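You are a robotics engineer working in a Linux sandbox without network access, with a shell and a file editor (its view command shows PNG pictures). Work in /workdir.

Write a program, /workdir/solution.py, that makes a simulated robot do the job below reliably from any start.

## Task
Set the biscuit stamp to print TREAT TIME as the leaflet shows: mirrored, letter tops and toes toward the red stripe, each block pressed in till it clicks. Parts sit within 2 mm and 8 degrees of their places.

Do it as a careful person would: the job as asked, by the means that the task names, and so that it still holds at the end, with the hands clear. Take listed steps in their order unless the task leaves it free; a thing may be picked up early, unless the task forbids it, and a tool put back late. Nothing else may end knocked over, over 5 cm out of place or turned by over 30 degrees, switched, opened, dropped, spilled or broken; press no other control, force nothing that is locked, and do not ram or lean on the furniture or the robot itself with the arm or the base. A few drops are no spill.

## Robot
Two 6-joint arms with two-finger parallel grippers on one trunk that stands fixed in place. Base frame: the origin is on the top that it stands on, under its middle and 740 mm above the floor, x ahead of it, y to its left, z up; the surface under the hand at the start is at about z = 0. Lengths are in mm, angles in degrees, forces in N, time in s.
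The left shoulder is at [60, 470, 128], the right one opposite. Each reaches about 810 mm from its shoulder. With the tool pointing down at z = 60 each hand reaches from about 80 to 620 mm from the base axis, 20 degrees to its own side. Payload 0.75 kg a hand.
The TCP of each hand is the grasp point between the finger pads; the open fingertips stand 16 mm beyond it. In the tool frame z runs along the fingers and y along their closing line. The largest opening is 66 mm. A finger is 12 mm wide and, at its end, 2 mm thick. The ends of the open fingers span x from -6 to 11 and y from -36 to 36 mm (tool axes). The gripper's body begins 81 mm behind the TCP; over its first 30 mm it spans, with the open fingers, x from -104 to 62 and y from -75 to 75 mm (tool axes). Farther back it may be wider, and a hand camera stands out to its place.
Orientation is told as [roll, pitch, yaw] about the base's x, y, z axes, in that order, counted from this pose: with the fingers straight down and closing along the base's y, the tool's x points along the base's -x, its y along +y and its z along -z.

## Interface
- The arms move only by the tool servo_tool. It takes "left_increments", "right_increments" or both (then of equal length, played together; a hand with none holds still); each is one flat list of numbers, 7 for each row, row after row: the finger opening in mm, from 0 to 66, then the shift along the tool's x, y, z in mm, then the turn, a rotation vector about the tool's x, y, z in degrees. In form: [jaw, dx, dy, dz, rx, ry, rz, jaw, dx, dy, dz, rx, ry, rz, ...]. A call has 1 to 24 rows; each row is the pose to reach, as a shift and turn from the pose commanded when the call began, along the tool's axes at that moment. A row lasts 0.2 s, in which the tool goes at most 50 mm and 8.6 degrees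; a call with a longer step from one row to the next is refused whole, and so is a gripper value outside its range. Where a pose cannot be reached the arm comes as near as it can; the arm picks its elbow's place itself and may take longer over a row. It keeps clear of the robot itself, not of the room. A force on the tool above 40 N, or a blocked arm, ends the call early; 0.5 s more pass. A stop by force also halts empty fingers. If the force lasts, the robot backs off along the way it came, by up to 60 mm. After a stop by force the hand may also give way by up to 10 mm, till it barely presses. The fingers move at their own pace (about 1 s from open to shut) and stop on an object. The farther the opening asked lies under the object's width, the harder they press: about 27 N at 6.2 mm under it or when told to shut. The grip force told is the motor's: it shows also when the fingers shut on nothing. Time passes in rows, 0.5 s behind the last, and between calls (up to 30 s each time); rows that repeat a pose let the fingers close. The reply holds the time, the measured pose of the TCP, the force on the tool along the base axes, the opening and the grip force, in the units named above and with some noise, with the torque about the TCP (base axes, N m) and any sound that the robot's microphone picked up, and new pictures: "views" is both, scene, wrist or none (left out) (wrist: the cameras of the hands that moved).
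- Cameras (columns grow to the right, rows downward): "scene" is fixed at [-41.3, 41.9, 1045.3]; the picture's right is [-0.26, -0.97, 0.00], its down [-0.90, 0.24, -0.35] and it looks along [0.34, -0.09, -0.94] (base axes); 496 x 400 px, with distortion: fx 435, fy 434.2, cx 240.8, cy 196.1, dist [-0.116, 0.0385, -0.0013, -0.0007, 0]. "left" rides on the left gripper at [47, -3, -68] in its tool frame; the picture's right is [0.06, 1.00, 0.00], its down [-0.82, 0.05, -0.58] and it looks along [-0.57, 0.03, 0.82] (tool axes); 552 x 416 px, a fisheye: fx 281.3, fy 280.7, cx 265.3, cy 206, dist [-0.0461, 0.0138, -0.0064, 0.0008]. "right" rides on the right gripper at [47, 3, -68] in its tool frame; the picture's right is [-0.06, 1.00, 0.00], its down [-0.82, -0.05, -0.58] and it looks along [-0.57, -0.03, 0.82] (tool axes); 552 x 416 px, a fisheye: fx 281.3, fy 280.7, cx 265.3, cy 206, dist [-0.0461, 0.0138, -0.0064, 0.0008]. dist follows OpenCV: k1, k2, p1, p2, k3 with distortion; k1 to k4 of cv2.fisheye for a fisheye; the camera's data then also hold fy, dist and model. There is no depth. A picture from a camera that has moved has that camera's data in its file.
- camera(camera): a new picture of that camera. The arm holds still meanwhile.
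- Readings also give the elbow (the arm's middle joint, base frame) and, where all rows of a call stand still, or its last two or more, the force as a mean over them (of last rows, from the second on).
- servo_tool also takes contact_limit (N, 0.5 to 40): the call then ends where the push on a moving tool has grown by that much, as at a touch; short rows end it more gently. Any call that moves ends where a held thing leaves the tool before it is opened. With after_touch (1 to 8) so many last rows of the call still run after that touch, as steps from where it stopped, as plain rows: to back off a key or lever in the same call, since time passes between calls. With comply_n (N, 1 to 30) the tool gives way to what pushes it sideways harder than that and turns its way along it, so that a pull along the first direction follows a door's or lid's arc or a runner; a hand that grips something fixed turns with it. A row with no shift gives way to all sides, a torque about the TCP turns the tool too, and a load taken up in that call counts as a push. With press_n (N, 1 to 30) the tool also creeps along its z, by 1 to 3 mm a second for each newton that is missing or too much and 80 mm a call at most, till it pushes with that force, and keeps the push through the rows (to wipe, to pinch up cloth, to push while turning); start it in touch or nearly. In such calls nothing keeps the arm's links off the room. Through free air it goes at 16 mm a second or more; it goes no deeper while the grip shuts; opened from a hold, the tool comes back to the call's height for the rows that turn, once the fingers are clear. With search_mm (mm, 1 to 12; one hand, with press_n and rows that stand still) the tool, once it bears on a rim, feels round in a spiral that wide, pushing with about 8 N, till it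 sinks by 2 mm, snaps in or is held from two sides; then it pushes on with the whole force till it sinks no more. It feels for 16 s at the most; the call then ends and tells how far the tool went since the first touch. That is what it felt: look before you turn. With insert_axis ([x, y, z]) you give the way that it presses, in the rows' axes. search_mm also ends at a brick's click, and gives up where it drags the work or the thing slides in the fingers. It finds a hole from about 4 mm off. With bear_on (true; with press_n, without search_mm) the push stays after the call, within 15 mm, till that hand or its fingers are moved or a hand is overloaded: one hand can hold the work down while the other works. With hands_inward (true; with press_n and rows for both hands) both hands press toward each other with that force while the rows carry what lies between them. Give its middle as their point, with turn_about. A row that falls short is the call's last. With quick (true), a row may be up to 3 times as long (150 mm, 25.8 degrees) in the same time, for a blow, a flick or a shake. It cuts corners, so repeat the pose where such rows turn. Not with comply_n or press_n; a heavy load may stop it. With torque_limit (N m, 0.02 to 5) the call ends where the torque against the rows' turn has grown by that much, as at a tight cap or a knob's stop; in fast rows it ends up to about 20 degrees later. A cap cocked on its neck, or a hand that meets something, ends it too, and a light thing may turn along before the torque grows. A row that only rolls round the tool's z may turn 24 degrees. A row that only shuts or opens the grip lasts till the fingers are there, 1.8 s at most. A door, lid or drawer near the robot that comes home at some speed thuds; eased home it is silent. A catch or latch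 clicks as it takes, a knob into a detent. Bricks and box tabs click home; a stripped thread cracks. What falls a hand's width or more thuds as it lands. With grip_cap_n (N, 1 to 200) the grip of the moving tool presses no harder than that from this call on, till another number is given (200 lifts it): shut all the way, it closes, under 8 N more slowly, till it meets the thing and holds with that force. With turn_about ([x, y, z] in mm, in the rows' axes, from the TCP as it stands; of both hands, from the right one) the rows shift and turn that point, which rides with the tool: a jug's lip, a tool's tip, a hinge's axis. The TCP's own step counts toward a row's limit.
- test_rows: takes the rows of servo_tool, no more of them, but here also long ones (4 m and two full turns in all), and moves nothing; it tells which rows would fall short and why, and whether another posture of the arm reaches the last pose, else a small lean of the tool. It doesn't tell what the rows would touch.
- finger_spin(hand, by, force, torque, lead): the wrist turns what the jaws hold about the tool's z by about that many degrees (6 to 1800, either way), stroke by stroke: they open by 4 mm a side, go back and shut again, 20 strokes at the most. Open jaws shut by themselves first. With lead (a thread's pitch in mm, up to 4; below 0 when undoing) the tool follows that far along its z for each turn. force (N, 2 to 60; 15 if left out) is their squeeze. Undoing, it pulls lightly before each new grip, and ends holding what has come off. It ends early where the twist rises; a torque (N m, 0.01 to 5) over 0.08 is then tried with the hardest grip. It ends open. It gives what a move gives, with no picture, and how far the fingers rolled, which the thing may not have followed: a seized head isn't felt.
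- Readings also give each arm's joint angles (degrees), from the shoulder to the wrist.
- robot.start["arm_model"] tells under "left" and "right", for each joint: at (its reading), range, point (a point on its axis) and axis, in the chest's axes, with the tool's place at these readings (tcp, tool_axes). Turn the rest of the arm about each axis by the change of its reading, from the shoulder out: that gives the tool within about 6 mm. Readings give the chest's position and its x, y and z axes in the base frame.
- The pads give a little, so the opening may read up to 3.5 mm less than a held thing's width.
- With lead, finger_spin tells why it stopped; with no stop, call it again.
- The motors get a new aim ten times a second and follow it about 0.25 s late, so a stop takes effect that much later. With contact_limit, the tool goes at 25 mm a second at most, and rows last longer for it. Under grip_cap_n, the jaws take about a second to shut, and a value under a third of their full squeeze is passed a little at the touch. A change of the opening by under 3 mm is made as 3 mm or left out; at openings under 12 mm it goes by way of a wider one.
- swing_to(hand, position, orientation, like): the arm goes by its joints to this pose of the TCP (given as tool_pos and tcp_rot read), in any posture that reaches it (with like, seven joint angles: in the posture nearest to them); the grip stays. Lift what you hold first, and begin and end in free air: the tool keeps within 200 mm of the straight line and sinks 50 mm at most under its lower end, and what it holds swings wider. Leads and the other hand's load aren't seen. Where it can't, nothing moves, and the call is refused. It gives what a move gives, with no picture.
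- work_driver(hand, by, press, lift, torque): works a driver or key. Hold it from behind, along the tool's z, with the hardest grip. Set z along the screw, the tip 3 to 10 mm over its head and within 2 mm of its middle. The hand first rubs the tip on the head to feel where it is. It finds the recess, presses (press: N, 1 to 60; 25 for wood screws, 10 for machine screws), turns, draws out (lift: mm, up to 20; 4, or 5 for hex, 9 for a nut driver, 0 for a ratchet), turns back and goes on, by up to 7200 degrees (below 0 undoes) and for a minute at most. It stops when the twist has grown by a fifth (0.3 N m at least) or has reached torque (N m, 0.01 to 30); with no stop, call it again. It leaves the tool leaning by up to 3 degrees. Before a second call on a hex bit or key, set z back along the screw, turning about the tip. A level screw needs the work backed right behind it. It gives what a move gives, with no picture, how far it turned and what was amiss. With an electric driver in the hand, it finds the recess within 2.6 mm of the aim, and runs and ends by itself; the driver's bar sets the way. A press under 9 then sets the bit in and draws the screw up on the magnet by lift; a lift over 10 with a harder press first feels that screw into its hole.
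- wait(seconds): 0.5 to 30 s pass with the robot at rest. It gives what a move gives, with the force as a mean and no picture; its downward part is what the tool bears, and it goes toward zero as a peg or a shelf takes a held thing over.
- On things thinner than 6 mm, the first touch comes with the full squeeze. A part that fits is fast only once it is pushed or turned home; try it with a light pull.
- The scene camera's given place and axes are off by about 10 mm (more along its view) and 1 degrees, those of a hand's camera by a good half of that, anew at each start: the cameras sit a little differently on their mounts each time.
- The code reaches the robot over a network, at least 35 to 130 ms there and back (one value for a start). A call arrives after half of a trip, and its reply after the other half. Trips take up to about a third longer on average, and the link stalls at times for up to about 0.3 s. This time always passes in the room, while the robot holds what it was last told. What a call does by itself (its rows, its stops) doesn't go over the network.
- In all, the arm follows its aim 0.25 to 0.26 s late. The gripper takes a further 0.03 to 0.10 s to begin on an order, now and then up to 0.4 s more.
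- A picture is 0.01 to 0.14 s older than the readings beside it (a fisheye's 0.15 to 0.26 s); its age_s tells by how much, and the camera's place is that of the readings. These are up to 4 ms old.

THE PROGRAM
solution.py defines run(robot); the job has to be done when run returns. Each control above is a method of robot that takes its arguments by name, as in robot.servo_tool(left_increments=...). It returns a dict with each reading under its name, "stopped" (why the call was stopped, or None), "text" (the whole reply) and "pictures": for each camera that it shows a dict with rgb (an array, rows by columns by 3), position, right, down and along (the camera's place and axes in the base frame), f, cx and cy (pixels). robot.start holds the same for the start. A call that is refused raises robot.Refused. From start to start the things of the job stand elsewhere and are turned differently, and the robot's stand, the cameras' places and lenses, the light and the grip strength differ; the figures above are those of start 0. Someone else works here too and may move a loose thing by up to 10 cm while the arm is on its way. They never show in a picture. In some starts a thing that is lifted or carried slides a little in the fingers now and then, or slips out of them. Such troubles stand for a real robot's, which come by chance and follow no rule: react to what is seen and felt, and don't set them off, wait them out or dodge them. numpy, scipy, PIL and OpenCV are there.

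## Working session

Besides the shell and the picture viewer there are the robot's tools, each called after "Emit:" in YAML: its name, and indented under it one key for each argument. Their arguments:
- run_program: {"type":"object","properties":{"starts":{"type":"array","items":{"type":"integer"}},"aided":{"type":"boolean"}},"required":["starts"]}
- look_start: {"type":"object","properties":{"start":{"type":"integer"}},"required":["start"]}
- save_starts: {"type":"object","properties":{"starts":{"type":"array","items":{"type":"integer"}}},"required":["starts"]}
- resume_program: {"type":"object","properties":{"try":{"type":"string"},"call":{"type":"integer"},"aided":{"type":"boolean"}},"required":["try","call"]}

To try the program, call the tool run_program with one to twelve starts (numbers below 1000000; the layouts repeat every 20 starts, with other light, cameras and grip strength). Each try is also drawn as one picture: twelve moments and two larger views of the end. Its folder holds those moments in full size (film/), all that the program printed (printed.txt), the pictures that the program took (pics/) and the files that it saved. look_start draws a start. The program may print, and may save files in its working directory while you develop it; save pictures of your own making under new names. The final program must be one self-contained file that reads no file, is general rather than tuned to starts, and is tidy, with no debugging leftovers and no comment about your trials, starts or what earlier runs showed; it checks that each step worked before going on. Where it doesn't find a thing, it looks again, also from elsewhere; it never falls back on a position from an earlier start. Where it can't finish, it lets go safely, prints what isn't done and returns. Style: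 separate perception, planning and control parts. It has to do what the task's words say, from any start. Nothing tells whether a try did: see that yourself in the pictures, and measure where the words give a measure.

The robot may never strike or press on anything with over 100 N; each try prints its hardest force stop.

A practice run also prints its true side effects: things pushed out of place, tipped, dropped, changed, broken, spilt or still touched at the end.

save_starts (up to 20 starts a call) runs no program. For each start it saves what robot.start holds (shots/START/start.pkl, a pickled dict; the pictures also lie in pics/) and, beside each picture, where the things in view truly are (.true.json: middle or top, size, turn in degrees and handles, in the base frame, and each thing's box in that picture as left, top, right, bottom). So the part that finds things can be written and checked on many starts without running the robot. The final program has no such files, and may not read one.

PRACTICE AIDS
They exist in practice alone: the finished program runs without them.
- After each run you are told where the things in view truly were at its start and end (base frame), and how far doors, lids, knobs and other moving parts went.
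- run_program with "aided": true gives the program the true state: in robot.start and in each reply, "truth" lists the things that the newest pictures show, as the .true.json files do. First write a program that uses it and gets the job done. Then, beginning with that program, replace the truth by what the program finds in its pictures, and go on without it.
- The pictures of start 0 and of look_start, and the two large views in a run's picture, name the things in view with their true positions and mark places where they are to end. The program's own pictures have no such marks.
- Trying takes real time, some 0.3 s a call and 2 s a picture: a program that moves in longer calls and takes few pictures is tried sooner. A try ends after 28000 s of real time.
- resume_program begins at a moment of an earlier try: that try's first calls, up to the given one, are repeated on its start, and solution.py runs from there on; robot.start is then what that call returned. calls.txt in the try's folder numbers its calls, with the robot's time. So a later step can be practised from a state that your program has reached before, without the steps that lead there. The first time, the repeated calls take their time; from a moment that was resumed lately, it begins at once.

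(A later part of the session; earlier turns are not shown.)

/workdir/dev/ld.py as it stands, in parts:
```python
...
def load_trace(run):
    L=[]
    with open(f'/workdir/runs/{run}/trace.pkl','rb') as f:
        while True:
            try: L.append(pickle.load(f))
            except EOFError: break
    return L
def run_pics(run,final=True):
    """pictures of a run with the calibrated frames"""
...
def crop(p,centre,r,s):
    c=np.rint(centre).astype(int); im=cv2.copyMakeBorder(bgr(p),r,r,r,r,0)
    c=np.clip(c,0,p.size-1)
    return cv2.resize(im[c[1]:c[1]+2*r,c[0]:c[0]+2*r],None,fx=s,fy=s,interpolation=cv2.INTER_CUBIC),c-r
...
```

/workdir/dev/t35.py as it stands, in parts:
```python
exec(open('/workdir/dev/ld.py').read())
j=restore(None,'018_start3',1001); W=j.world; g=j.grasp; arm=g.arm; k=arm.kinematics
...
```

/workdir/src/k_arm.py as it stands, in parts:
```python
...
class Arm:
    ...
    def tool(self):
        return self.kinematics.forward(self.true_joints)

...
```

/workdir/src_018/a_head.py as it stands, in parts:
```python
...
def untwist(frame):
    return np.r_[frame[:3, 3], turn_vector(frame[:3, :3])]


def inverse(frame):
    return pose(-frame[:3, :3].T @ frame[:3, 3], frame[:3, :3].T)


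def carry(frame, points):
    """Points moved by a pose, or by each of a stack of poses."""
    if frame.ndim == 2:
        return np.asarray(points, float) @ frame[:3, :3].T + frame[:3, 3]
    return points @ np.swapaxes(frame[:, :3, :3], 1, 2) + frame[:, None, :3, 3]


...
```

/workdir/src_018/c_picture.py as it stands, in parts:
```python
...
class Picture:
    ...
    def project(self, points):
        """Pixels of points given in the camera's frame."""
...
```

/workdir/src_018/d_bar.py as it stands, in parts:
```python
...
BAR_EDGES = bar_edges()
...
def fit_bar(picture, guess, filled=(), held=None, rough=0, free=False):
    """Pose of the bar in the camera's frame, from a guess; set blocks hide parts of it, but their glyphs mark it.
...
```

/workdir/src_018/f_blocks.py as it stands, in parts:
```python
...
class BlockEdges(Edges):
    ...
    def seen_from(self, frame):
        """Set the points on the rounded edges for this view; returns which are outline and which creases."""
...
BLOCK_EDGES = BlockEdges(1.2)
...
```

```bash
cd /workdir && cat src/d_bar.py src/f_blocks.py
```

```text
# ---- the bar ----------------------------------------------------------------

def bar_edges():
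    lines = []
    (w, h), (half_x, half_y) = np.array(POCKET) / 2, BAR_HALF
    for index in range(len(ROW)):
        x = pocket_x(index)
        for side in (-1, 1):
            lines.append(([x + side * w, -h + 1.5, 0], [x + side * w, h - 1.5, 0], -side * X))
            lines.append(([x - w + 1.5, side * h, 0], [x + w - 1.5, side * h, 0], -side * Y))
    lines.append(([-half_x + 2, -half_y, 0], [half_x - 2, -half_y, 0], -Y))
    lines.append(([-half_x + 2, STRIPE_FROM, 0], [half_x - 2, STRIPE_FROM, 0], Y))
    for side in (-1, 1):
        for _ in range(2):
            lines.append(([side * half_x, -half_y + 1, 0], [side * half_x, STRIPE_FROM - 1, 0], side * X))
    return Edges(lines, 3.0)


BAR_EDGES = bar_edges()


def blue_falls(gradient, colour):
    """The grey frame is bluer than the wood, the stripe and the board around it."""
    return -gradient[..., 2] / (colour[..., 2].max(1, keepdims=True) + 25)


def redness(rgb):
    return (rgb[..., 0] - 1.6 * rgb[..., 1] + 0.6 * rgb[..., 2]) / (rgb.sum(-1) / 3 + 20)


def bar_pattern(xs, ys):
    """How blue and how red the bar's top is, seen straight from above."""
    x, y = np.meshgrid(xs, ys)
    top = (np.abs(x) < BAR_HALF[0]) & (np.abs(y) < BAR_HALF[1])
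    pockets = (np.abs(x % PITCH - PITCH / 2) < POCKET[0] / 2) & (np.abs(y) < POCKET[1] / 2) & (np.abs(x) < 6 * PITCH)
    stripe = top & (y > STRIPE_FROM)
    return np.stack([top & ~pockets & ~stripe, stripe], -1).astype(np.float32)


def bar_places(picture, guess, span, yaws, count):
    """Likely poses of the bar (camera frame) on the level of `guess`, within `span` of it."""
    cell = 1.5
    half = np.array([84, 18])
    pattern = cv2.GaussianBlur(bar_pattern(*(np.arange(-n, n + 1) * cell for n in half)), (0, 0), 1.2)
    pattern -= pattern.mean((0, 1))
    room = np.ceil(np.array(span) / cell).astype(int)
    places = []
    for yaw in yaws:
        plane = guess @ pose(rotation=turn(yaw * Z))
        flat, shown = picture.flatten(plane, *(np.arange(-n, n + 1) * cell for n in half + room))
        blue = flat[..., 2] / (cv2.blur(flat[..., 2], (31, 31)) + 10)
        cues = np.stack([np.clip(blue - 1, -0.6, 0.8), np.clip(redness(flat) - 0.25, 0, 0.6) * 2], -1)
        match = cv2.matchTemplate((cues * shown[..., None]).astype(np.float32), pattern, cv2.TM_CCORR)
        peaks = np.argwhere((match == cv2.dilate(match, np.ones((5, 5), np.uint8))) & (match > 0.7 * match.max()))
        places += [(match[r, c], plane @ pose([(c - room[0]) * cell, (r - room[1]) * cell, 0])) for r, c in peaks]
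    places.sort(key=lambda place: -place[0])
    return [frame for _, frame in places[:count]]


def fit_bar(picture, guess, filled=(), held=None, rough=0, free=False):
    """Pose of the bar in the camera's frame, from a guess; set blocks hide parts of it, but their glyphs mark it.

    The guess may be off by `rough`; its height and tilt are trusted unless the fit is `free`.
    """
    hidden, spread = picture.hidden.copy(), (6, 6, 6, 2, 2, 2) if free else (3, 3, 0.4, 0.2, 0.2, 1)
    if held is not None:
        cover_block(picture, hidden, held, 4)

    def refine(start, reaches, spread):
        mask, marks, shifts, missing = hidden.copy(), [], [], 0
        for index in filled:
            for score, _, shift in match_glyphs(picture, start @ seat(index), [ROW[index]], 4, hidden):
                missing += score < GOOD_MATCH
                if score >= GOOD_MATCH:
                    point = carry(seat(index), GLYPH[0][2] * Z)
                    marks.append((point, picture.project(carry(start, point + shift))))
                    shifts.append(shift)
        if marks:
            start = start @ pose(np.median(shifts, 0))
        for index, box in itertools.product(filled, (HEAD, GLYPH)):
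            picture.cover(mask, carry(start @ seat(index), box_corners(*box)), 2)

        def visible(frame):
            points = carry(frame, BAR_EDGES.points)
            steep = np.abs(unit(points) @ frame[:3, 2]) > 0.3
            return steep & picture.shows(picture.project(points), mask)

        scale = picture.focal[0] / np.linalg.norm(carry(start, BAR_EDGES.points), axis=1).min()
        reaches = [max(1.5, scale * mm) for mm in reaches]
        fit = fit_edges(picture, BAR_EDGES, start, visible, blue_falls, 0.035, reaches, start, spread, marks)
        fit.rating = fit.count * (2 - 1 / max(fit.support, 0.01)) + 12 * (len(marks) - missing)
        fit.marks = len(marks),missing
        return fit

    if rough:
        fits = [refine(start, (5, 5, 4, 3, 2, 1.5, 1, 0.5), (20, 20, 20, 4, 4, 4) if free else spread)
                for start in bar_places(picture, guess, (rough, rough), np.arange(-9, 10, 3), 5)]
        if not fits:
            return Fit(guess)
        guess = max(fits, key=lambda fit: fit.count).frame
        along = np.linspace(-PITCH, PITCH, 7 if filled else 3)
        fits = [refine(guess @ pose(shift * X), (2, 1.2, 0.7), spread) for shift in along]
        guess = max(fits, key=lambda fit: fit.rating).frame
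    return refine(refine(guess, (3, 2, 1.2, 0.7), spread).frame, (0.7, 0.5), spread)


# ---- the blocks -------------------------------------------------------------

def hits_box(eye, through, box, beyond):
    """Whether rays from the eye through points meet a box, before those points or beyond them too."""
    rays = through - eye
    rays[np.abs(rays) < 1e-9] = 1e-9
    a, b = (box[0] - eye) / rays, (box[1] - eye) / rays
    enter, leave = np.minimum(a, b).max(1), np.maximum(a, b).min(1)
    return (enter < leave) & (beyond | (enter < 1))


class BlockEdges(Edges):
    """The edges of a block's head and foot, which are a little rounded."""

    def __init__(self, spacing):
        lines, faces, radii = [], [], []
        for (low, high), radius in ((HEAD, HEAD_ROUND), (FOOT, FOOT_ROUND)):
            middle, half = (low + high) / 2, (high - low) / 2 - radius
            for along, a, b in ((X, Y, Z), (Y, X, Z), (Z, X, Y)):
                for first, second in itertools.product((a, -a), (b, -b)):
                    if low is HEAD[0] or second[2] < 1:
                        centre, reach = middle + half * (first + second), (half - 0.7) * along
                        lines.append((centre - reach, centre + reach, first + second))
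                        faces.append((first, second))
                        radii.append(radius)
        super().__init__(lines, spacing)
        self.core, self.faces, self.radius = self.points, np.array(faces)[self.line], np.array(radii)[self.line, None]

    def seen_from(self, frame):
        """Set the points on the rounded edges for this view; returns which are outline and which creases."""
        eye = inverse(frame)[:3, 3]
        facing = ((eye - self.core)[:, None] * self.faces).sum(-1) > 0
        rim = facing[:, 0] != facing[:, 1]
        across = unit(np.cross(self.along, eye - self.core))
        across *= np.sign((across * self.outward).sum(1, keepdims=True))
        across = np.where(rim[:, None], across, unit(self.outward))
        self.points = self.core + self.radius * across
        outside = self.points + 0.8 * across
        outline = rim & ~np.any([hits_box(eye, outside, box, True) for box in (HEAD, FOOT, GLYPH)], 0)
        self.unhidden = facing.any(1) & ~np.any([hits_box(eye, outside, box, False) for box in (HEAD, FOOT)], 0)
        return outline, self.unhidden & ~rim


BLOCK_EDGES = BlockEdges(1.2)


def cover_block(picture, mask, frame, margin=0):
    for box in (HEAD, FOOT, GLYPH):
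        picture.cover(mask, carry(frame, box_corners(*box)), margin)


def pale_falls(gradient, colour):
    """A block is redder than the board and bluer than the wood."""
    level = colour.max(1, keepdims=True) + 25
    return np.maximum(-gradient[..., 0] / level[..., 0], -gradient[..., 2] / level[..., 2])


def fit_block(picture, frame, reaches, spread, hidden=None, prior=None):
    """Pose of a block in the camera's frame from its outline; reaches are in mm."""
    def visible(frame):
        outline, _ = BLOCK_EDGES.seen_from(frame)
        return outline & picture.shows(picture.project(carry(frame, BLOCK_EDGES.points)), hidden)

    scale = picture.focal[0] / np.linalg.norm(frame[:3, 3])
    return fit_edges(picture, BLOCK_EDGES, frame, visible, pale_falls, 0.03, [max(1.2, scale * mm) for mm in reaches],
                     frame if prior is None else prior, spread)


def paleness(rgb):
    return np.log(np.minimum(rgb[..., 0], 1.25 * rgb[..., 2]) + 15)


def find_spots(picture, within):
    """Places of pale spots of a block's size that the camera sees from above, at most `within` from it."""
    cell, height, eye = 2.5, 22.0, picture.frame[:3, 3]
    xs, ys = (np.arange(max(low, middle - within), min(high, middle + within), cell)
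              for middle, low, high in zip(eye, (-120, -680), (680, 680)))
    flat, shown = picture.flatten(inverse(picture.frame) @ pose(height * Z), xs, ys)
    pale = cv2.GaussianBlur(paleness(flat), (0, 0), 0.8)
    ground = cv2.morphologyEx(pale, cv2.MORPH_OPEN, cv2.getStructuringElement(cv2.MORPH_ELLIPSE, (19, 19)))
    rise = cv2.GaussianBlur((pale - ground) * shown, (0, 0), 2.2)
    rows, columns = np.nonzero((rise == cv2.dilate(rise, np.ones((13, 13), np.uint8))) & (rise > 0.3) & shown)
    spots = np.c_[xs[columns], ys[rows], np.full(len(rows), height)]
    reach = np.linalg.norm(spots - eye, axis=1)
    return spots[(reach < within) & (eye[2] - height > 0.4 * reach)]


# How a block can rest: its rotation at yaw 0, the height of its origin, and the yaws that look different.
RESTS = {"flat": (turn(-90 * Y), 8.5, 360), "on edge": (turn(90 * X), 12.0, 360),
         "upright": (np.eye(3), 14.5, 180), "inverted": (turn(180 * X), 10.5, 180)}
COARSE_EDGES = BlockEdges(2.5)
RESTING_SPREAD = np.array([4.0, 4.0, 1.3, 1.0, 1.0, 8.0])


def rest_of(frame):
    """The name of the rest that is nearest to a pose."""
    axis = np.abs(frame[2, :3]).argmax()
    return ("flat", "on edge", "upright" if frame[2, 2] > 0 else "inverted")[axis]


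def levelled(frame):
    """A block's pose with its tilt from the nearest rest taken out."""
    axis = np.abs(frame[2, :3]).argmax()
    up = frame[:3, axis] * np.sign(frame[2, axis])
    return pose(frame[:3, 3], turn(unit(np.cross(up, Z)) * np.degrees(np.arccos(min(up[2], 1.0)))) @ frame[:3, :3])


def fit_resting(picture, frame, reaches):
    """A block's pose in the base frame, held near its level and its rest."""
    spread = np.sqrt(np.kron(np.eye(2), frame[:3, :3].T ** 2) @ RESTING_SPREAD ** 2)
    fit = fit_block(picture, inverse(picture.frame) @ frame, reaches, spread)
    fit.rating = rate_block(picture, fit.frame) if fit.count else -1.0
    fit.frame = picture.frame @ fit.frame
    return fit


def rate_block(picture, frame, hidden=None):
    """How well a block at this pose (camera frame) explains the picture: near 1 if it does."""
    middle, scale = picture.project(frame[:3, 3]), picture.focal[0] / np.linalg.norm(frame[:3, 3])
    low, high = (np.clip(middle + way * 30 * scale, 0, picture.size).astype(int) for way in (-1, 1))
    window, eye = np.s_[low[1]:high[1], low[0]:high[0]], inverse(frame)[:3, 3]
    body, glyph, seams = np.zeros((3, *picture.hidden.shape), np.uint8)
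    for mask, box in ((body, HEAD), (body, FOOT), (glyph, GLYPH)):
        picture.cover(mask, carry(frame, box_corners(*box)))
    outline, crease = BLOCK_EDGES.seen_from(frame)
    for line in np.unique(BLOCK_EDGES.line[BLOCK_EDGES.unhidden]):
        ends = BLOCK_EDGES.points[BLOCK_EDGES.unhidden & (BLOCK_EDGES.line == line)][[0, -1]]
        cv2.polylines(seams, [np.rint(picture.project(carry(frame, ends))).astype(np.int32)], False, 1, int(1.5 * scale) + 2)
    if eye[2] < HEAD[0][2]:
        picture.cover(seams, carry(frame, box_corners(HEAD[0], HEAD[1] * [1, 1, -1])), 2)
    body, glyph, seams, colour = body[window], glyph[window], seams[window], picture.smooth[window]
    shown = (picture.hidden if hidden is None else hidden)[window] == 0
    if eye[2] < HEAD[1][2]:
        glyph = glyph & ~body

    def grown(mask, pixels):
        return cv2.dilate(mask, np.ones((3, 3), np.uint8), iterations=int(pixels)) > 0

    inside = ~grown(1 - body | glyph, 2) & shown
    if inside.sum() < 20:
        return -1.0
    around, area = grown(body, 5 * scale) & ~grown(body, 1) & shown, body.sum()
    pale = paleness(colour)
    cream = np.median(colour[inside & (pale >= np.percentile(pale[inside], 60))], 0)
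    tint = np.log((colour[..., 0] + 5) / (colour[..., 2] + 5) * (cream[2] + 5) / (cream[0] + 5))
    shade, red = pale - paleness(cream), np.clip((redness(colour) - redness(cream) - 0.17) / 0.1, 0, 1)
    creamy = (tint > -0.12) & (tint < 0.2 - 0.35 * shade)
    busy = np.hypot(*np.gradient(pale)) > 0.06
    marked = (glyph > 0) & shown
    faults = (1 - creamy[inside].mean(),
              2 * (around & creamy & (shade > -0.35)).sum() / area,
              3 * (busy & inside & (seams == 0)).sum() / area,
              2 * (red * (shade < -0.7))[(around | inside) & ~grown(glyph, 2)].sum() / area,
              max(0, marked.sum() - 4 * (shade[marked] < -0.6).sum()) / area)
    pixels, normals = BLOCK_EDGES.in_picture(picture, frame, outline)
    weight = picture.shows(pixels, hidden) * np.linalg.norm(
        np.cross(unit(BLOCK_EDGES.points[outline] - eye), BLOCK_EDGES.along[outline]), axis=1)
    _, size = find_steps(picture, pixels, normals, 1.0, pale_falls)
    edges = (weight * np.minimum(size / 0.05, 1)).sum() / (weight.sum() + 1)
    rate_block.parts = (edges, *faults)
    return float(edges - sum(faults))


def shows_whole(picture, position):
    """Whether nothing hides a block at this place."""
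    ring = np.array([turn(angle * Z) @ X for angle in range(0, 360, 30)]) * 15
    centre = carry(inverse(picture.frame), position)
    return bool(picture.shows(picture.project(np.vstack([centre, centre + ring]))).all())


def identify(picture, spot, levels):
    """The best fit of a resting block to the pale spot at this place."""
    camera = inverse(picture.frame)
    pixel = picture.pixels(spot)
    scale = picture.focal[0] / np.linalg.norm(carry(camera, spot))
    blurred = np.log(cv2.GaussianBlur(picture.rgb[..., ::2], (0, 0), 0.7 * scale) + 25)
    slopes = np.dstack([cv2.Sobel(blurred, cv2.CV_32F, *order, scale=scale / 8) for order in ((1, 0), (0, 1))])
    shifts = scale * np.array(list(itertools.product(np.arange(-10, 10.1, 1.25), repeat=2)))
    guesses = []
    for level, (rotation, height, period) in itertools.product(levels, RESTS.values()):
        middle = picture.on_level(pixel, level + height)[0]
        scored = []
        for yaw in range(0, period, 10):
            frame = camera @ pose(middle, turn(yaw * Z) @ rotation)
            outline, crease = COARSE_EDGES.seen_from(frame)
            pixels, normals = COARSE_EDGES.in_picture(picture, frame, outline | crease)
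            slope, outline = picture.sample(pixels + shifts[:, None], slopes), outline[outline | crease]
            rise = slope[..., :2] * normals[:, :1] + slope[..., 2:] * normals[:, 1:]
            fall = np.where(outline, np.maximum(0, -rise.min(-1)), np.abs(rise[..., 0]))
            scores = (fall / (fall + 0.08)) @ np.where(outline, 1, 0.6) / (outline.sum() + 0.3 * (~outline).sum())
            scored.append((scores.max(), yaw, pixel + shifts[scores.argmax()]))
        for before, (score, yaw, place), after in zip(scored[-1:] + scored, scored, scored[1:] + scored[:1]):
            if score >= max(before[0], after[0]):
                guesses.append((score, pose(picture.on_level(place, level + height)[0], turn(yaw * Z) @ rotation)))
    guesses.sort(key=lambda guess: -guess[0])
    fits = [fit_resting(picture, frame, (1.5, 1.2, 0.8, 0.5)) for _, frame in guesses[:5 + 5 * len(levels)]]
    identify.fits = fits
    return max(fits, key=lambda fit: fit.rating)


def refit(picture, frame):
    """The best fit of a resting block near the pose that it is thought to have."""
    fits = []
    for shift in itertools.product((0, -4, 4), (0, -4, 4), (0,)):
        fits.append(fit_resting(picture, shifted(frame, shift), (3, 2, 1.2, 0.8, 0.5)))
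        if fits[-1].rating > 0.88:
            break
    return max(fits, key=lambda fit: fit.rating)


def fit_held(picture, hold):
    """Pose, in the tool frame, of the block between the fingers; it may have slid or turned on the pads."""
    camera = inverse(picture.frame) @ picture.tool

    def fit_from(start, reaches, spread):
        spread = np.sqrt(np.kron(np.eye(2), start[:3, :3].T ** 2) @ np.array(spread) ** 2)
        fit = fit_block(picture, camera @ start, reaches, spread, picture.beyond_lens)
        fit.rating = rate_block(picture, fit.frame, picture.beyond_lens) + fit.support if fit.count else -1.0
        fit.frame = inverse(camera) @ fit.frame
        return fit

    best = fit_from(hold, (2, 1.5, 1, 0.5), (1.5, 1, 1.5, 0.5, 1.5, 0.5))
    if best.support < 0.8:
        for x, z, angle in itertools.product((-4, 0, 4), (-3, 1, 5), (-16, 0, 16)):
            start = pose(hold[:3, 3] + [x, 0, z], turn(angle * Y) @ hold[:3, :3])
            fit = fit_from(start, (3, 2.5, 2, 1.2, 0.8, 0.5), (3, 1, 3, 0.5, 8, 0.5))
            if fit.rating > best.rating + 0.1:
                best = fit
    return best
```

```bash
cd /workdir && cat src/g_glyph.py src/g_stock.py && cat src/j_plan.py
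```

```text
# ---- the glyphs -------------------------------------------------------------

def strokes(*lines, width=1.7):
    """The bars that make up lines through points of a letter's grid."""
    bars = []
    for line in lines:
        points = 2.88 * np.array(line)
            beyond, aside = unit(b - a) * 0.3, unit(b - a)[::-1] * [1, -1] * width / 2
            bars.append(np.array([a - beyond + aside, a - beyond - aside, b + beyond - aside, b + beyond + aside]))
    return bars


def discs(*circles):
    angles = np.linspace(0, 2 * np.pi, 20, endpoint=False)
    return [np.c_[x + radius * np.cos(angles), y + radius * np.sin(angles)] for x, y, radius in circles]


# Convex parts of the glyphs as they stand on the blocks (mirrored), top toward +y.
GLYPHS = {
    "I": strokes([(0, 3), (0, -3)]),
    "T": strokes([(0, 3), (0, -3)], [(-2, 3), (2, 3)]),
    "E": strokes([(-2, 3), (2, 3), (2, -3), (-2, -3)], [(2, 0), (-1, 0)]),
    "M": strokes([(-2, -3), (-2, 3), (0, -1), (2, 3), (2, -3)]),
    "A": strokes([(-2, -3), (0, 3), (2, -3)], [(-1.33, -1), (1.33, -1)]),
    "R": strokes([(2, -3), (2, 3), (-1, 3), (-2, 2), (-2, 1), (-1, 0), (2, 0)], [(0, 0), (-2, -3)]),
    "bone": strokes([(0, 2), (0, -2)], width=3.2) + discs(*itertools.product((-2.25, 2.25), (-6.75, 6.75), [2.6])),
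    "paw": discs((0, -3.95, 3.8), (-5.65, 1.65, 1.5), (5.65, 1.65, 1.5), (-2.2, 5.8, 1.5), (2.2, 5.8, 1.5))}
SYMMETRIC = ("I", "bone")
HALF_TURN = pose(rotation=turn(180 * Z))
GOOD_MATCH = 0.75
CELL, FACE = 0.25, np.array([30, 44])     # the grid on which a block's face is looked at, and its half size in cells


def glyph_image(name, eye):
    """What a raised glyph hides of the head's top, seen from an eye in the block's frame."""
    image = np.zeros(4 * (2 * FACE[::-1] + 1), np.uint8)
    gain = (eye[2] - GLYPH[0][2]) / (eye[2] - GLYPH[1][2])
    for part in GLYPHS[name]:
        points = 4 * (np.vstack([part, eye[:2] + (part - eye[:2]) * gain]) / CELL + FACE) + 1.5
        cv2.fillConvexPoly(image, cv2.convexHull(np.rint(16 * points).astype(np.int32)), 255, shift=4)
    image = cv2.resize(image, None, fx=0.25, fy=0.25, interpolation=cv2.INTER_AREA)
    return cv2.GaussianBlur(image.astype(np.float32), (0, 0), 0.35 / CELL)


def match_glyphs(picture, frame, names, play, hidden=None):
    """For a block (camera frame): how well each glyph fits its face, and with what shift; nothing if that doesn't show."""
    eye, rim = inverse(frame)[:3, 3], int(play / CELL)
    flat, shown = picture.flatten(frame @ pose(GLYPH[0][2] * Z), *(np.arange(-n, n + 1) * CELL for n in FACE + rim), hidden)
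    if eye[2] < 0.55 * np.linalg.norm(eye) or shown[rim:-rim, rim:-rim].mean() < 0.9:
        return []
    brown = np.log((flat[..., 0] + 4) / (flat[..., 1] + 4))     # unlike darkness, this doesn't follow the shadows
    ground, glyph = np.percentile(brown[rim:-rim, rim:-rim], (25, 93))
    brown = np.clip((brown - ground) / (0.7 * (glyph - ground) + 1e-3), 0, 1).astype(np.float32)
    matches = []
    for name in names:
        match = cv2.matchTemplate(brown, glyph_image(name, eye), cv2.TM_CCOEFF_NORMED)
        _, score, _, place = cv2.minMaxLoc(cv2.resize(match, None, fx=4, fy=4, interpolation=cv2.INTER_CUBIC))
        matches.append((score, name, np.r_[((np.array(place) + 0.5) / 4 - 0.5 - rim) * CELL, 0]))
    return matches


def read_glyph(picture, frame, hidden=None, play=1.5):
    """The glyph on a block (camera frame) and whether it stands half a turn round; None unless that is clear."""
    matches = [(score, name, False) for score, name, _ in match_glyphs(picture, frame, GLYPHS, play, hidden)]
    matches += [(score, name, True) for score, name, _ in
                match_glyphs(picture, frame @ HALF_TURN, set(GLYPHS) - set(SYMMETRIC), play, hidden)]
    matches.sort(reverse=True)
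    read_glyph.matches = matches
    return matches[0][1:] if matches and matches[0][0] > GOOD_MATCH and matches[0][0] - matches[1][0] > 0.06 else None


def find_mark(picture, frame, name, hidden=None):
    """The pixel of the middle of a block's face (camera frame), told by its glyph, or None."""
    for score, _, shift in match_glyphs(picture, frame, [name], 2.5, hidden):
        if score > GOOD_MATCH:
            return picture.project(carry(frame, shift + GLYPH[0][2] * Z))
    return None


# ---- keeping stock of the loose blocks ----------------------------------------

def note_glyph(picture, block, hidden=None):
    """Read a block's glyph, if the picture shows it."""
    found = read_glyph(picture, inverse(picture.frame) @ block.frame, hidden)
    trace("glyph", picture, block, found)
    if found:
        block.readings = block.readings + 1 if found == (block.glyph, False) else 1
        block.glyph, block.frame = found[0], block.frame @ HALF_TURN if found[1] else block.frame


def confirm_block(picture, block):
    """Bring a block's pose up to date from a close picture, or doubt it if it isn't there."""
    fit = refit(picture, block.frame)
    trace("refit", picture, fit, block.frame)
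    near = distance(fit.frame, block.frame) < 3.5 and angle_between(fit.frame, block.frame) < 4
    if fit.support > 0.65 and fit.rating > 0.6 or near and fit.support > 0.55 and fit.rating > 0.15:
        block.frame = levelled(fit.frame)
        note_glyph(picture, block)
    else:
        block.doubt()


def block_at(picture, blocks, spot):
    """The block, if any, that a pale spot in this picture belongs to."""
    eye = picture.frame[:3, 3]
    misses = [np.linalg.norm(np.cross(block.position - eye, unit(spot - eye))) for block in blocks]
    return blocks[int(np.argmin(misses))] if blocks and min(misses) < 20 else None


def loose_spots(world, picture, within):
    """Pale spots that aren't part of the bar, the leaflet or the robot."""
    camera = inverse(picture.frame) @ world.bar
    picture.cover(picture.hidden, carry(camera, box_corners(*BAR)), 1)
    for index in world.filled:
        picture.cover(picture.hidden, carry(camera @ seat(index), box_corners(*BLOCK)), 3)
    spots = find_spots(picture, within)
    return [spot for spot in spots if world.in_work_area(spot) and world.distances(spot, blocks=[]) > 4]


def note_spots(world, picture, within):
    """Add the spots of a picture from afar as blocks that still need a close look."""
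    for spot in loose_spots(world, picture, within):
        if block_at(picture, world.blocks, spot) is None:
            world.blocks.append(Block(pose(spot)))


def note_blocks(world, picture, within):
    """Identify what a close picture shows, apart from the blocks that are known already."""
    for spot in loose_spots(world, picture, within):
        known = block_at(picture, world.blocks, spot)
        if known is not None and known.sure:
            continue
        fit = identify(picture, spot, world.levels(spot))
        trace("identify", picture, fit, spot)
        enough = 0.75 - 0.08 * max(0, len(known.views) - 1) if known else 0.75     # a crowded block never rates high
        if fit.rating > enough and shows_whole(picture, fit.frame[:3, 3]):
            block = known or Block(None)
            block.frame, block.sure = levelled(fit.frame), True
            note_glyph(picture, block)
            world.blocks = [other for other in world.blocks if other is not known
                            and distance(other.frame, block.frame) > (15 if other.sure else 25)] + [block]
        elif known is not None and (fit.rating > 0.3 or not shows_whole(picture, spot)):
            known.frame, known.sighted = pose(spot), picture
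        elif known is None and fit.rating > 0.4:
            world.blocks.append(Block(pose(spot)))


# ---- taking and setting down --------------------------------------------------
#
# The hand can't lean far enough to put a lying block straight into the bar.  So it takes the block
# with a lean one way, sets it down upright with a lean the other way, and takes it again from above.
# A block that is out of reach for that is first carried to a better place.

HOLD = np.array([3.5, 0.0, 13.0])     # the middle of a gripped block in the tool frame
HOVER, ABOVE_SEAT = 28.0, 30.0        # heights from which the hand looks and goes straight down
LEANS = (0, -20, 20, -40, 32, -48)
TIPS_NEEDED = {"upright": 0, "flat": 1, "on edge": 1, "inverted": 2}


# From roomy to cramped: how much wider than the block the jaws open, how much higher they grip, the clearance needed.
FITS = ((16, 0, 4.0), (8, 3, 2.0), (7, 5, -1.5))


class Grasp:
    """An arm's hold on a block: that one's pose in the tool frame and its width between the pads."""

    def __init__(self, arm, hold, width, cramped):
        self.arm, self.hold, self.width = arm, hold, width
        self.opening, self.margin = width + FITS[cramped][0], FITS[cramped][2]
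        self.cramped, self.direct, self.tries, self.mark = cramped, False, 0, None

    def tool(self, frame):
        return frame @ inverse(self.hold)


def grasps(arms, frame, cramped=0):
    """The ways to take a resting block."""
    for axis, sign, lean in itertools.product(np.flatnonzero(np.abs(frame[2, :3]) < 0.5), (1, -1), LEANS):
        middle = frame[:3, 3] + frame[:3, axis] * (BLOCK[0] + BLOCK[1])[axis] / 2 + FITS[cramped][1] * Z
        tool = tool_pose(middle, heading(sign * frame[:3, axis]) - 90, lean) @ pose(-HOLD)
        for arm in arms:
            yield Grasp(arm, inverse(tool) @ frame, (BLOCK[1] - BLOCK[0])[axis], cramped)


def grounded(frame):
    """A resting block's pose, put right down on the nearest level."""
    height = frame[2, 3] - RESTS[rest_of(frame)][1]
    return shifted(frame, min((level - height for level in (0.0, BOARD_TOP, BAR_TOP)), key=abs) * Z)


def lowest_point(frame):
    """The height of a block's lowest corner."""
    return min(carry(frame, box_corners(*box))[:, 2].min() for box in (HEAD, FOOT, GLYPH))


def tilt(frame):
    return angle_between(frame, levelled(frame))


def releases(hold):
    """Poses of the tool, at yaw 0, in which a block held so touches down at the origin and comes to rest."""
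    for up in np.vstack([hold[:3, :3].T, -hold[:3, :3].T]):
        needed = np.degrees(np.arctan2(up[0], -up[2]))
        for lean in {np.clip(needed, -40, 32), np.clip(needed, -48, 40)}:
            if abs(up[1]) < 0.3 and abs(lean - needed) < 12:
                tool = tool_pose((0, 0, 0), 0, lean)
                yield shifted(tool, -np.r_[(tool @ hold)[:2, 3], lowest_point(tool @ hold)])


def effort(arm, tools, since):
    """A cost for poses of the tool: far from a posture or the shoulder and near the limits is dear, out of reach endless."""
    postures = arm.kinematics.posture(tools)
    room = np.minimum(arm.kinematics.room(postures), arm.kinematics.room(arm.kinematics.posture(shifted(tools, HOVER * Z))))
    stretch = np.maximum(0, np.linalg.norm(tools[..., :3, 3] - arm.kinematics.shoulder, axis=-1) - 580)
    return np.where(room > 4, 0.2 * np.abs(postures - since).max(-1) + 3 * np.maximum(0, 20 - room) + 0.5 * stretch, np.inf)


def has_room(world, grasp, tools, block):
    """Whether the open hand fits at these poses, which lie just over the ground, and on its way down to them."""
    kinematics = grasp.arm.kinematics
    return np.all([world.clearance(kinematics, kinematics.posture(shifted(tools, up * Z)), grasp.opening, block)
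                   > grasp.margin for up in (3, HOVER)], 0)


def plan_pocket(world, grasp, glyph):
    """The pocket's number and the block's pose there (bar frame) for a block held so, or None."""
    arm, (x, _, z), options = grasp.arm, grasp.hold[:3, 3] - HOLD, []
    if abs(grasp.hold[1, 1]) < 0.9 or grasp.hold[2, 2] > -0.992 or abs(x) > 3.5 or not -3 < z < 5:
        return None
    for index in set(range(len(ROW))) - world.filled:
        if glyph in (ROW[index], None):
            for place in (seat(index), seat(index) @ HALF_TURN)[:1 + (glyph in SYMMETRIC or glyph is None)]:
                neighbours = len(world.filled & {index - 1, index + 1})
                options.append((effort(arm, grasp.tool(world.bar @ place), arm.true_joints) + 10 * neighbours ** 2, index, place))
    cost, *best = min(options, key=lambda option: option[0], default=[np.inf])
    return best if cost < np.inf else None


class PocketSearch:
    """Where to aim a block: each time that it stops on an edge, the pocket is less likely to lie there."""

    OFFSETS = np.stack(np.meshgrid(*[np.arange(-3.6, 3.7, 0.15)] * 2, [0]), -1)[:, :, 0]

    def __init__(self, target):
        self.target = target
        squares = (self.OFFSETS ** 2).sum(-1)
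        self.chance = np.exp(-squares / (2 * 0.5 ** 2)) + 0.04 * np.exp(-squares / (2 * 1.4 ** 2))

    def best(self):
        chance = cv2.GaussianBlur(self.chance, (0, 0), 4)
        return self.target @ pose(self.OFFSETS.reshape(-1, 3)[chance.argmax()])

    def missed(self, tool, play):
        """Note a stop with the tool at this pose; `play` is the room along and across the bar."""
        offset = (inverse(self.target) @ tool)[:2, 3]
        self.chance *= 1 - 0.8 * np.exp(-(((self.OFFSETS[..., :2] - offset) / play) ** 4).sum(-1))


def plan_press(world, arms, index):
    """An arm, and its tool's pose in the bar's frame, that has its shut fingers on the block in a pocket."""
    tools = [tool_pose(carry(seat(index), GLYPH[1][2] * Z), yaw) @ pose(-FINGER_END) for yaw in (0, 180)]
    return min(itertools.product(arms, tools), key=lambda pair: effort(pair[0], world.bar @ pair[1], pair[0].true_joints))


def advances(world, grasp, frame, glyph):
    """Whether a block taken so can go into the bar or be tipped."""
    tips = TIPS_NEEDED[rest_of(frame)]
    if not tips:
        return plan_pocket(world, grasp, glyph) is not None
    return any(TIPS_NEEDED[rest_of(tool @ grasp.hold)] < tips for tool in releases(grasp.hold))


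class SetDown:
    def __init__(self, cost, tool, frame, onward):
        self.cost, self.tool, self.frame, self.onward = cost, tool, frame, onward


def plan_set_down(world, arms, grasp, block, tool_now):
    """Where to set a held block down so that it is tipped as far as can be and easy to take again, or None."""
    arm, options = grasp.arm, []
    spots, gaps = world.free_spots(block)
    spins = np.array([turn(yaw * Z) for yaw in range(0, 360, 20)])
    places = pose(spots[:, None], spins).reshape(-1, 4, 4)
    away = np.linalg.norm(spots - tool_now[:3, 3], axis=1) + np.linalg.norm(spots - world.bar[:3, 3], axis=1)
    base = np.repeat(np.maximum(0, 70 - gaps) + 0.1 * away, len(spins))
    for release in releases(grasp.hold):
        rest = rest_of(release @ grasp.hold)
        resting = pose(RESTS[rest][1] * Z, levelled(release @ grasp.hold)[:3, :3])
        costs = base + effort(arm, places @ release, arm.kinematics.posture(tool_now)) + 1000 * TIPS_NEEDED[rest] \
            + 2 * tilt(release @ grasp.hold)
        chosen = np.flatnonzero(costs < np.inf)
        tools, frames, costs = places[chosen] @ release, places[chosen] @ resting, costs[chosen]
        onward = [other for other in grasps(arms, resting) if advances(world, other, resting, block.glyph)]
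        efforts = np.array([effort(other.arm, other.tool(frames), other.arm.kinematics.posture(tools) if other.arm is arm
                                   else other.arm.true_joints) for other in onward]).reshape(len(onward), len(chosen))
        for part in np.array_split(np.argsort(costs + efforts.min(0, initial=400))[:600], 20):
            part = part[has_room(world, grasp, tools[part], block)] if len(part) else part
            extra = np.full(len(part), 400.0)
            for other, row in zip(onward, efforts[:, part]):
                reached = np.flatnonzero(row < extra)
                if len(reached):
                    reached = reached[has_room(world, other, other.tool(frames[part[reached]]), block)]
                    extra[reached] = row[reached]
            options += [SetDown(costs[i] + more, tools[i], frames[i], more < 400) for i, more in zip(part, extra)]
            if (extra < 400).any():
                break
    return min(options, key=lambda option: option.cost, default=None)


def plan_grasp(world, arms, blocks):
    """The next block and the grasp on it: one that brings it nearer to the bar, else one that carries it to a better place."""
    options = []
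    for block, cramped in itertools.product(blocks, range(len(FITS))):
        frame = grounded(block.frame)
        for grasp in grasps(arms, frame, cramped):
            tool = grasp.tool(frame)
            cost = effort(grasp.arm, tool, grasp.arm.true_joints)
            if cost < np.inf:
                grasp.direct = not cramped and advances(world, grasp, frame, block.glyph)
                cost += 600 * TIPS_NEEDED[rest_of(frame)] + 300 * (not grasp.direct) + 900 * cramped \
                    + 100 * (abs(grasp.hold[1, 2]) > 0.5) + 60 * (1 + tool[2, 2]) + 40 * (tool[2, 0] > 0.1) \
                    + 250 * sum(angle_between(tool, earlier) < 10 for earlier in block.missed) + 700 * max(0, block.attempts - 4)
                options.append((cost, block, grasp, tool))
    for _, block, grasp, tool in sorted(options, key=lambda option: option[0]):
        if has_room(world, grasp, tool, block)[0]:
            if grasp.direct and rest_of(block.frame) == "upright":
                return block, grasp
            plan = plan_set_down(world, arms, grasp, block, tool)
            if plan and (plan.onward or TIPS_NEEDED[rest_of(plan.frame)] < TIPS_NEEDED[rest_of(block.frame)]):
                return block, grasp
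    return None


def renew_grasp(world, block, old, planned):
    """The same grasp on a block that has been seen anew, or None if it no longer serves."""
    frame = grounded(block.frame)
    for grasp in grasps([old.arm], frame, old.cramped):
        tool = grasp.tool(frame)
        if distance(tool, planned) < 12 and angle_between(tool, planned) < 12 and abs(tool[2, 0] - planned[2, 0]) < 0.01:
            grasp.margin -= 1.5
            if old.arm.kinematics.room(old.arm.kinematics.posture(tool)) > 1 and has_room(world, grasp, tool, block)[0] \
                    and (not old.direct or advances(world, grasp, frame, block.glyph)):
                return grasp
    return None
```

```bash
cd /workdir && cat dev/common.py && cat > dev/t40.py <<'EOF'
exec(open('/workdir/dev/ld.py').read())
run=sys.argv[1]; ts=[float(x) for x in sys.argv[2:]]
P=run_pics(run); L=load_trace(run); S=[d for k,d in L if k=='state']
ims=[]
for t in ts:
    p=min(P,key=lambda p:abs(p.call['reply']['t']-t))
    s=[d for d in S if d['t']<=p.call['reply']['t']+.1][-1]; s2=[d for d in S if d['t']>p.call['reply']['t']][0]
    w=s['world']; g=s['grasp']
    load=inverse(p.frame)@p.tool@g[1] if g else None
    fit=fit_bar(p,inverse(p.frame)@w['bar'],w['filled'],load)
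    c=p.project((inverse(p.frame)@p.tool)[:3,3])+[0,-10]
    im,o=crop(p,c,110,3)
    for u in p.project(carry(fit.frame,BAR_EDGES.points)): cv2.circle(im,tuple(int(v) for v in np.rint(((u-o+.5)*3-.5)*8)),8,(0,255,0),-1,cv2.LINE_AA,3)
    if g:
        ol,cr=BLOCK_EDGES.seen_from(load)
        for u in p.project(carry(load,BLOCK_EDGES.points))[ol]: cv2.circle(im,tuple(int(v) for v in np.rint(((u-o+.5)*3-.5)*8)),6,(255,0,0),-1,cv2.LINE_AA,3)
        print(t,p.name,'block in bar',untwist(inverse(fit.frame)@load).round(2))
    cv2.putText(im,f'{t}',(4,16),0,.6,(0,255,255)); ims.append(im)
while len(ims)%2: ims.append(ims[0]*0)
cv2.imwrite('v/a.png',np.vstack([np.hstack(ims[i:i+2]) for i in range(0,len(ims),2)]))
EOF
python dev/t40.py 019_start13 435 491 572 688; sed -n 331,350p runs/019_start13/out.txt
```

```text
import sys,glob,pickle,json,time
for f in sorted(glob.glob('/workdir/src/*.py'))+['/workdir/dev/trace.py']:
    exec(compile(open(f).read(),f,'exec'))
def trace(*a): pass
def dump(*a): pass
def loadpic(f):
    d=json.load(open(f[:-4]+'.json')); d['rgb']=cv2.imread(f)[...,::-1].copy(); return Picture(d)
def bgr(p): return np.ascontiguousarray(np.clip(p.rgb[...,::-1],0,255).astype(np.uint8))
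def grid(ims,cols):
    ims=list(ims)
    while len(ims)%cols: ims.append(ims[0]*0)
    return np.vstack([np.hstack(ims[i:i+cols]) for i in range(0,len(ims),cols)])
def dots(im,px,s=1,col=(0,255,0),off=(0,0)):
    for u in px:
        if abs(u).max()<5000: cv2.circle(im,tuple(np.rint(((u-off+.5)*s-.5)*8).astype(int)),6,col,-1,cv2.LINE_AA,3)
def toolT(o,h):
    r=o[h+'_tcp_rot'];return pose(o[h+'_tool_pos'],turn(r[2]*Z)@turn(r[1]*Y)@turn(r[0]*X)@FINGERS_DOWN)
def start(s): return pickle.load(open(f'/workdir/shots/{s}/start.pkl','rb'))
435.0 294_right block in bar [64.36 -2.45 38.5   0.1   1.01  0.12]
491.0 345_right block in bar [65.12 -1.04 36.7  -0.24 -0.27  0.05]
572.0 416_right block in bar [63.21  0.68 37.74 -0.13  0.41 -0.15]
688.0 504_right block in bar [60.42 -1.9  40.12  0.32  0.06  0.57]
672 PLAN right upright R [311.3  -66.22  26.5 ] width 24.0 lean 0 yaw -261 att 3 cramped 0
675   refit [310.87 -68.    27.41] moved [-0.44 -1.78  0.91] 1.04 rating 0.94 0.96
675   glyph ('R', False) [(0.96, 'R', 0), (0.56, 'M', 1)] e 0.91
679   at [ 0.28  0.96 -0.9 ] 0.28 F [ 4.3  6.7 -2.3] op 40.1 0.1
680   at [ 0.46  0.76 -0.78] 0.39 F [3.6 5.  4.8] op 22.8 29.1
681 -- 4 set 7 sure 0 unsure held cpu 34
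682   held [ 3.94  0.22 12.9 ] moved [-0.19  0.22  0.67] [-0.25 -0.09  0.45] rating 1.93 0.98
682   glyph ('R', False) [(0.94, 'R', 0), (0.62, 'M', 1)] e 0.85
685   mark [-0. -0.]
685   glyph ('R', False) [(0.93, 'R', 0), (0.63, 'E', 0)] e 0.85
685   bar [ 0.11  0.08 -0.01  0.09  0.08 -0.01] 0.96 169 marks (1, 0) rating 174
688   at [ 0.12 -0.11  1.  ] 0.58 F [ 2.7  5.6 -1.2] op 22.8 29.1
689   dip [ 2.28 -0.42  7.61] F [-0.7 -1.3  2.4] clicked False
692   at [ 0.22  0.1  -0.18] 0.28 F [0.8 2.2 0.2] op 22.8 29.1
693   dip [ 0.58 -0.32  1.33] F [-2.4 -3.3  9. ] clicked False
694    ! None snap 
694 pushed 14 [ 1.2  3.9 21.5] [ 231.93 -126.64   63.55] True
699   bar [-0.05  0.09  0.6   0.38 -0.06  0.04] 0.91 155 marks (4, 0) rating 188
699 SEAT 9 R ('R', False) [(0.96, 'R', 0), (0.56, 'M', 1)] clicked True
699 -- 5 set 7 sure 0 unsure  cpu 35
```

```bash
cd /workdir && python dev/t40.py 019_start13 435 491 572 685
```

```text
435.0 294_right block in bar [64.36 -2.45 38.5   0.1   1.01  0.12]
491.0 345_right block in bar [65.12 -1.04 36.7  -0.24 -0.27  0.05]
572.0 416_right block in bar [63.21  0.68 37.74 -0.13  0.41 -0.15]
685.0 504_right block in bar [60.42 -1.9  40.12  0.32  0.06  0.57]
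```

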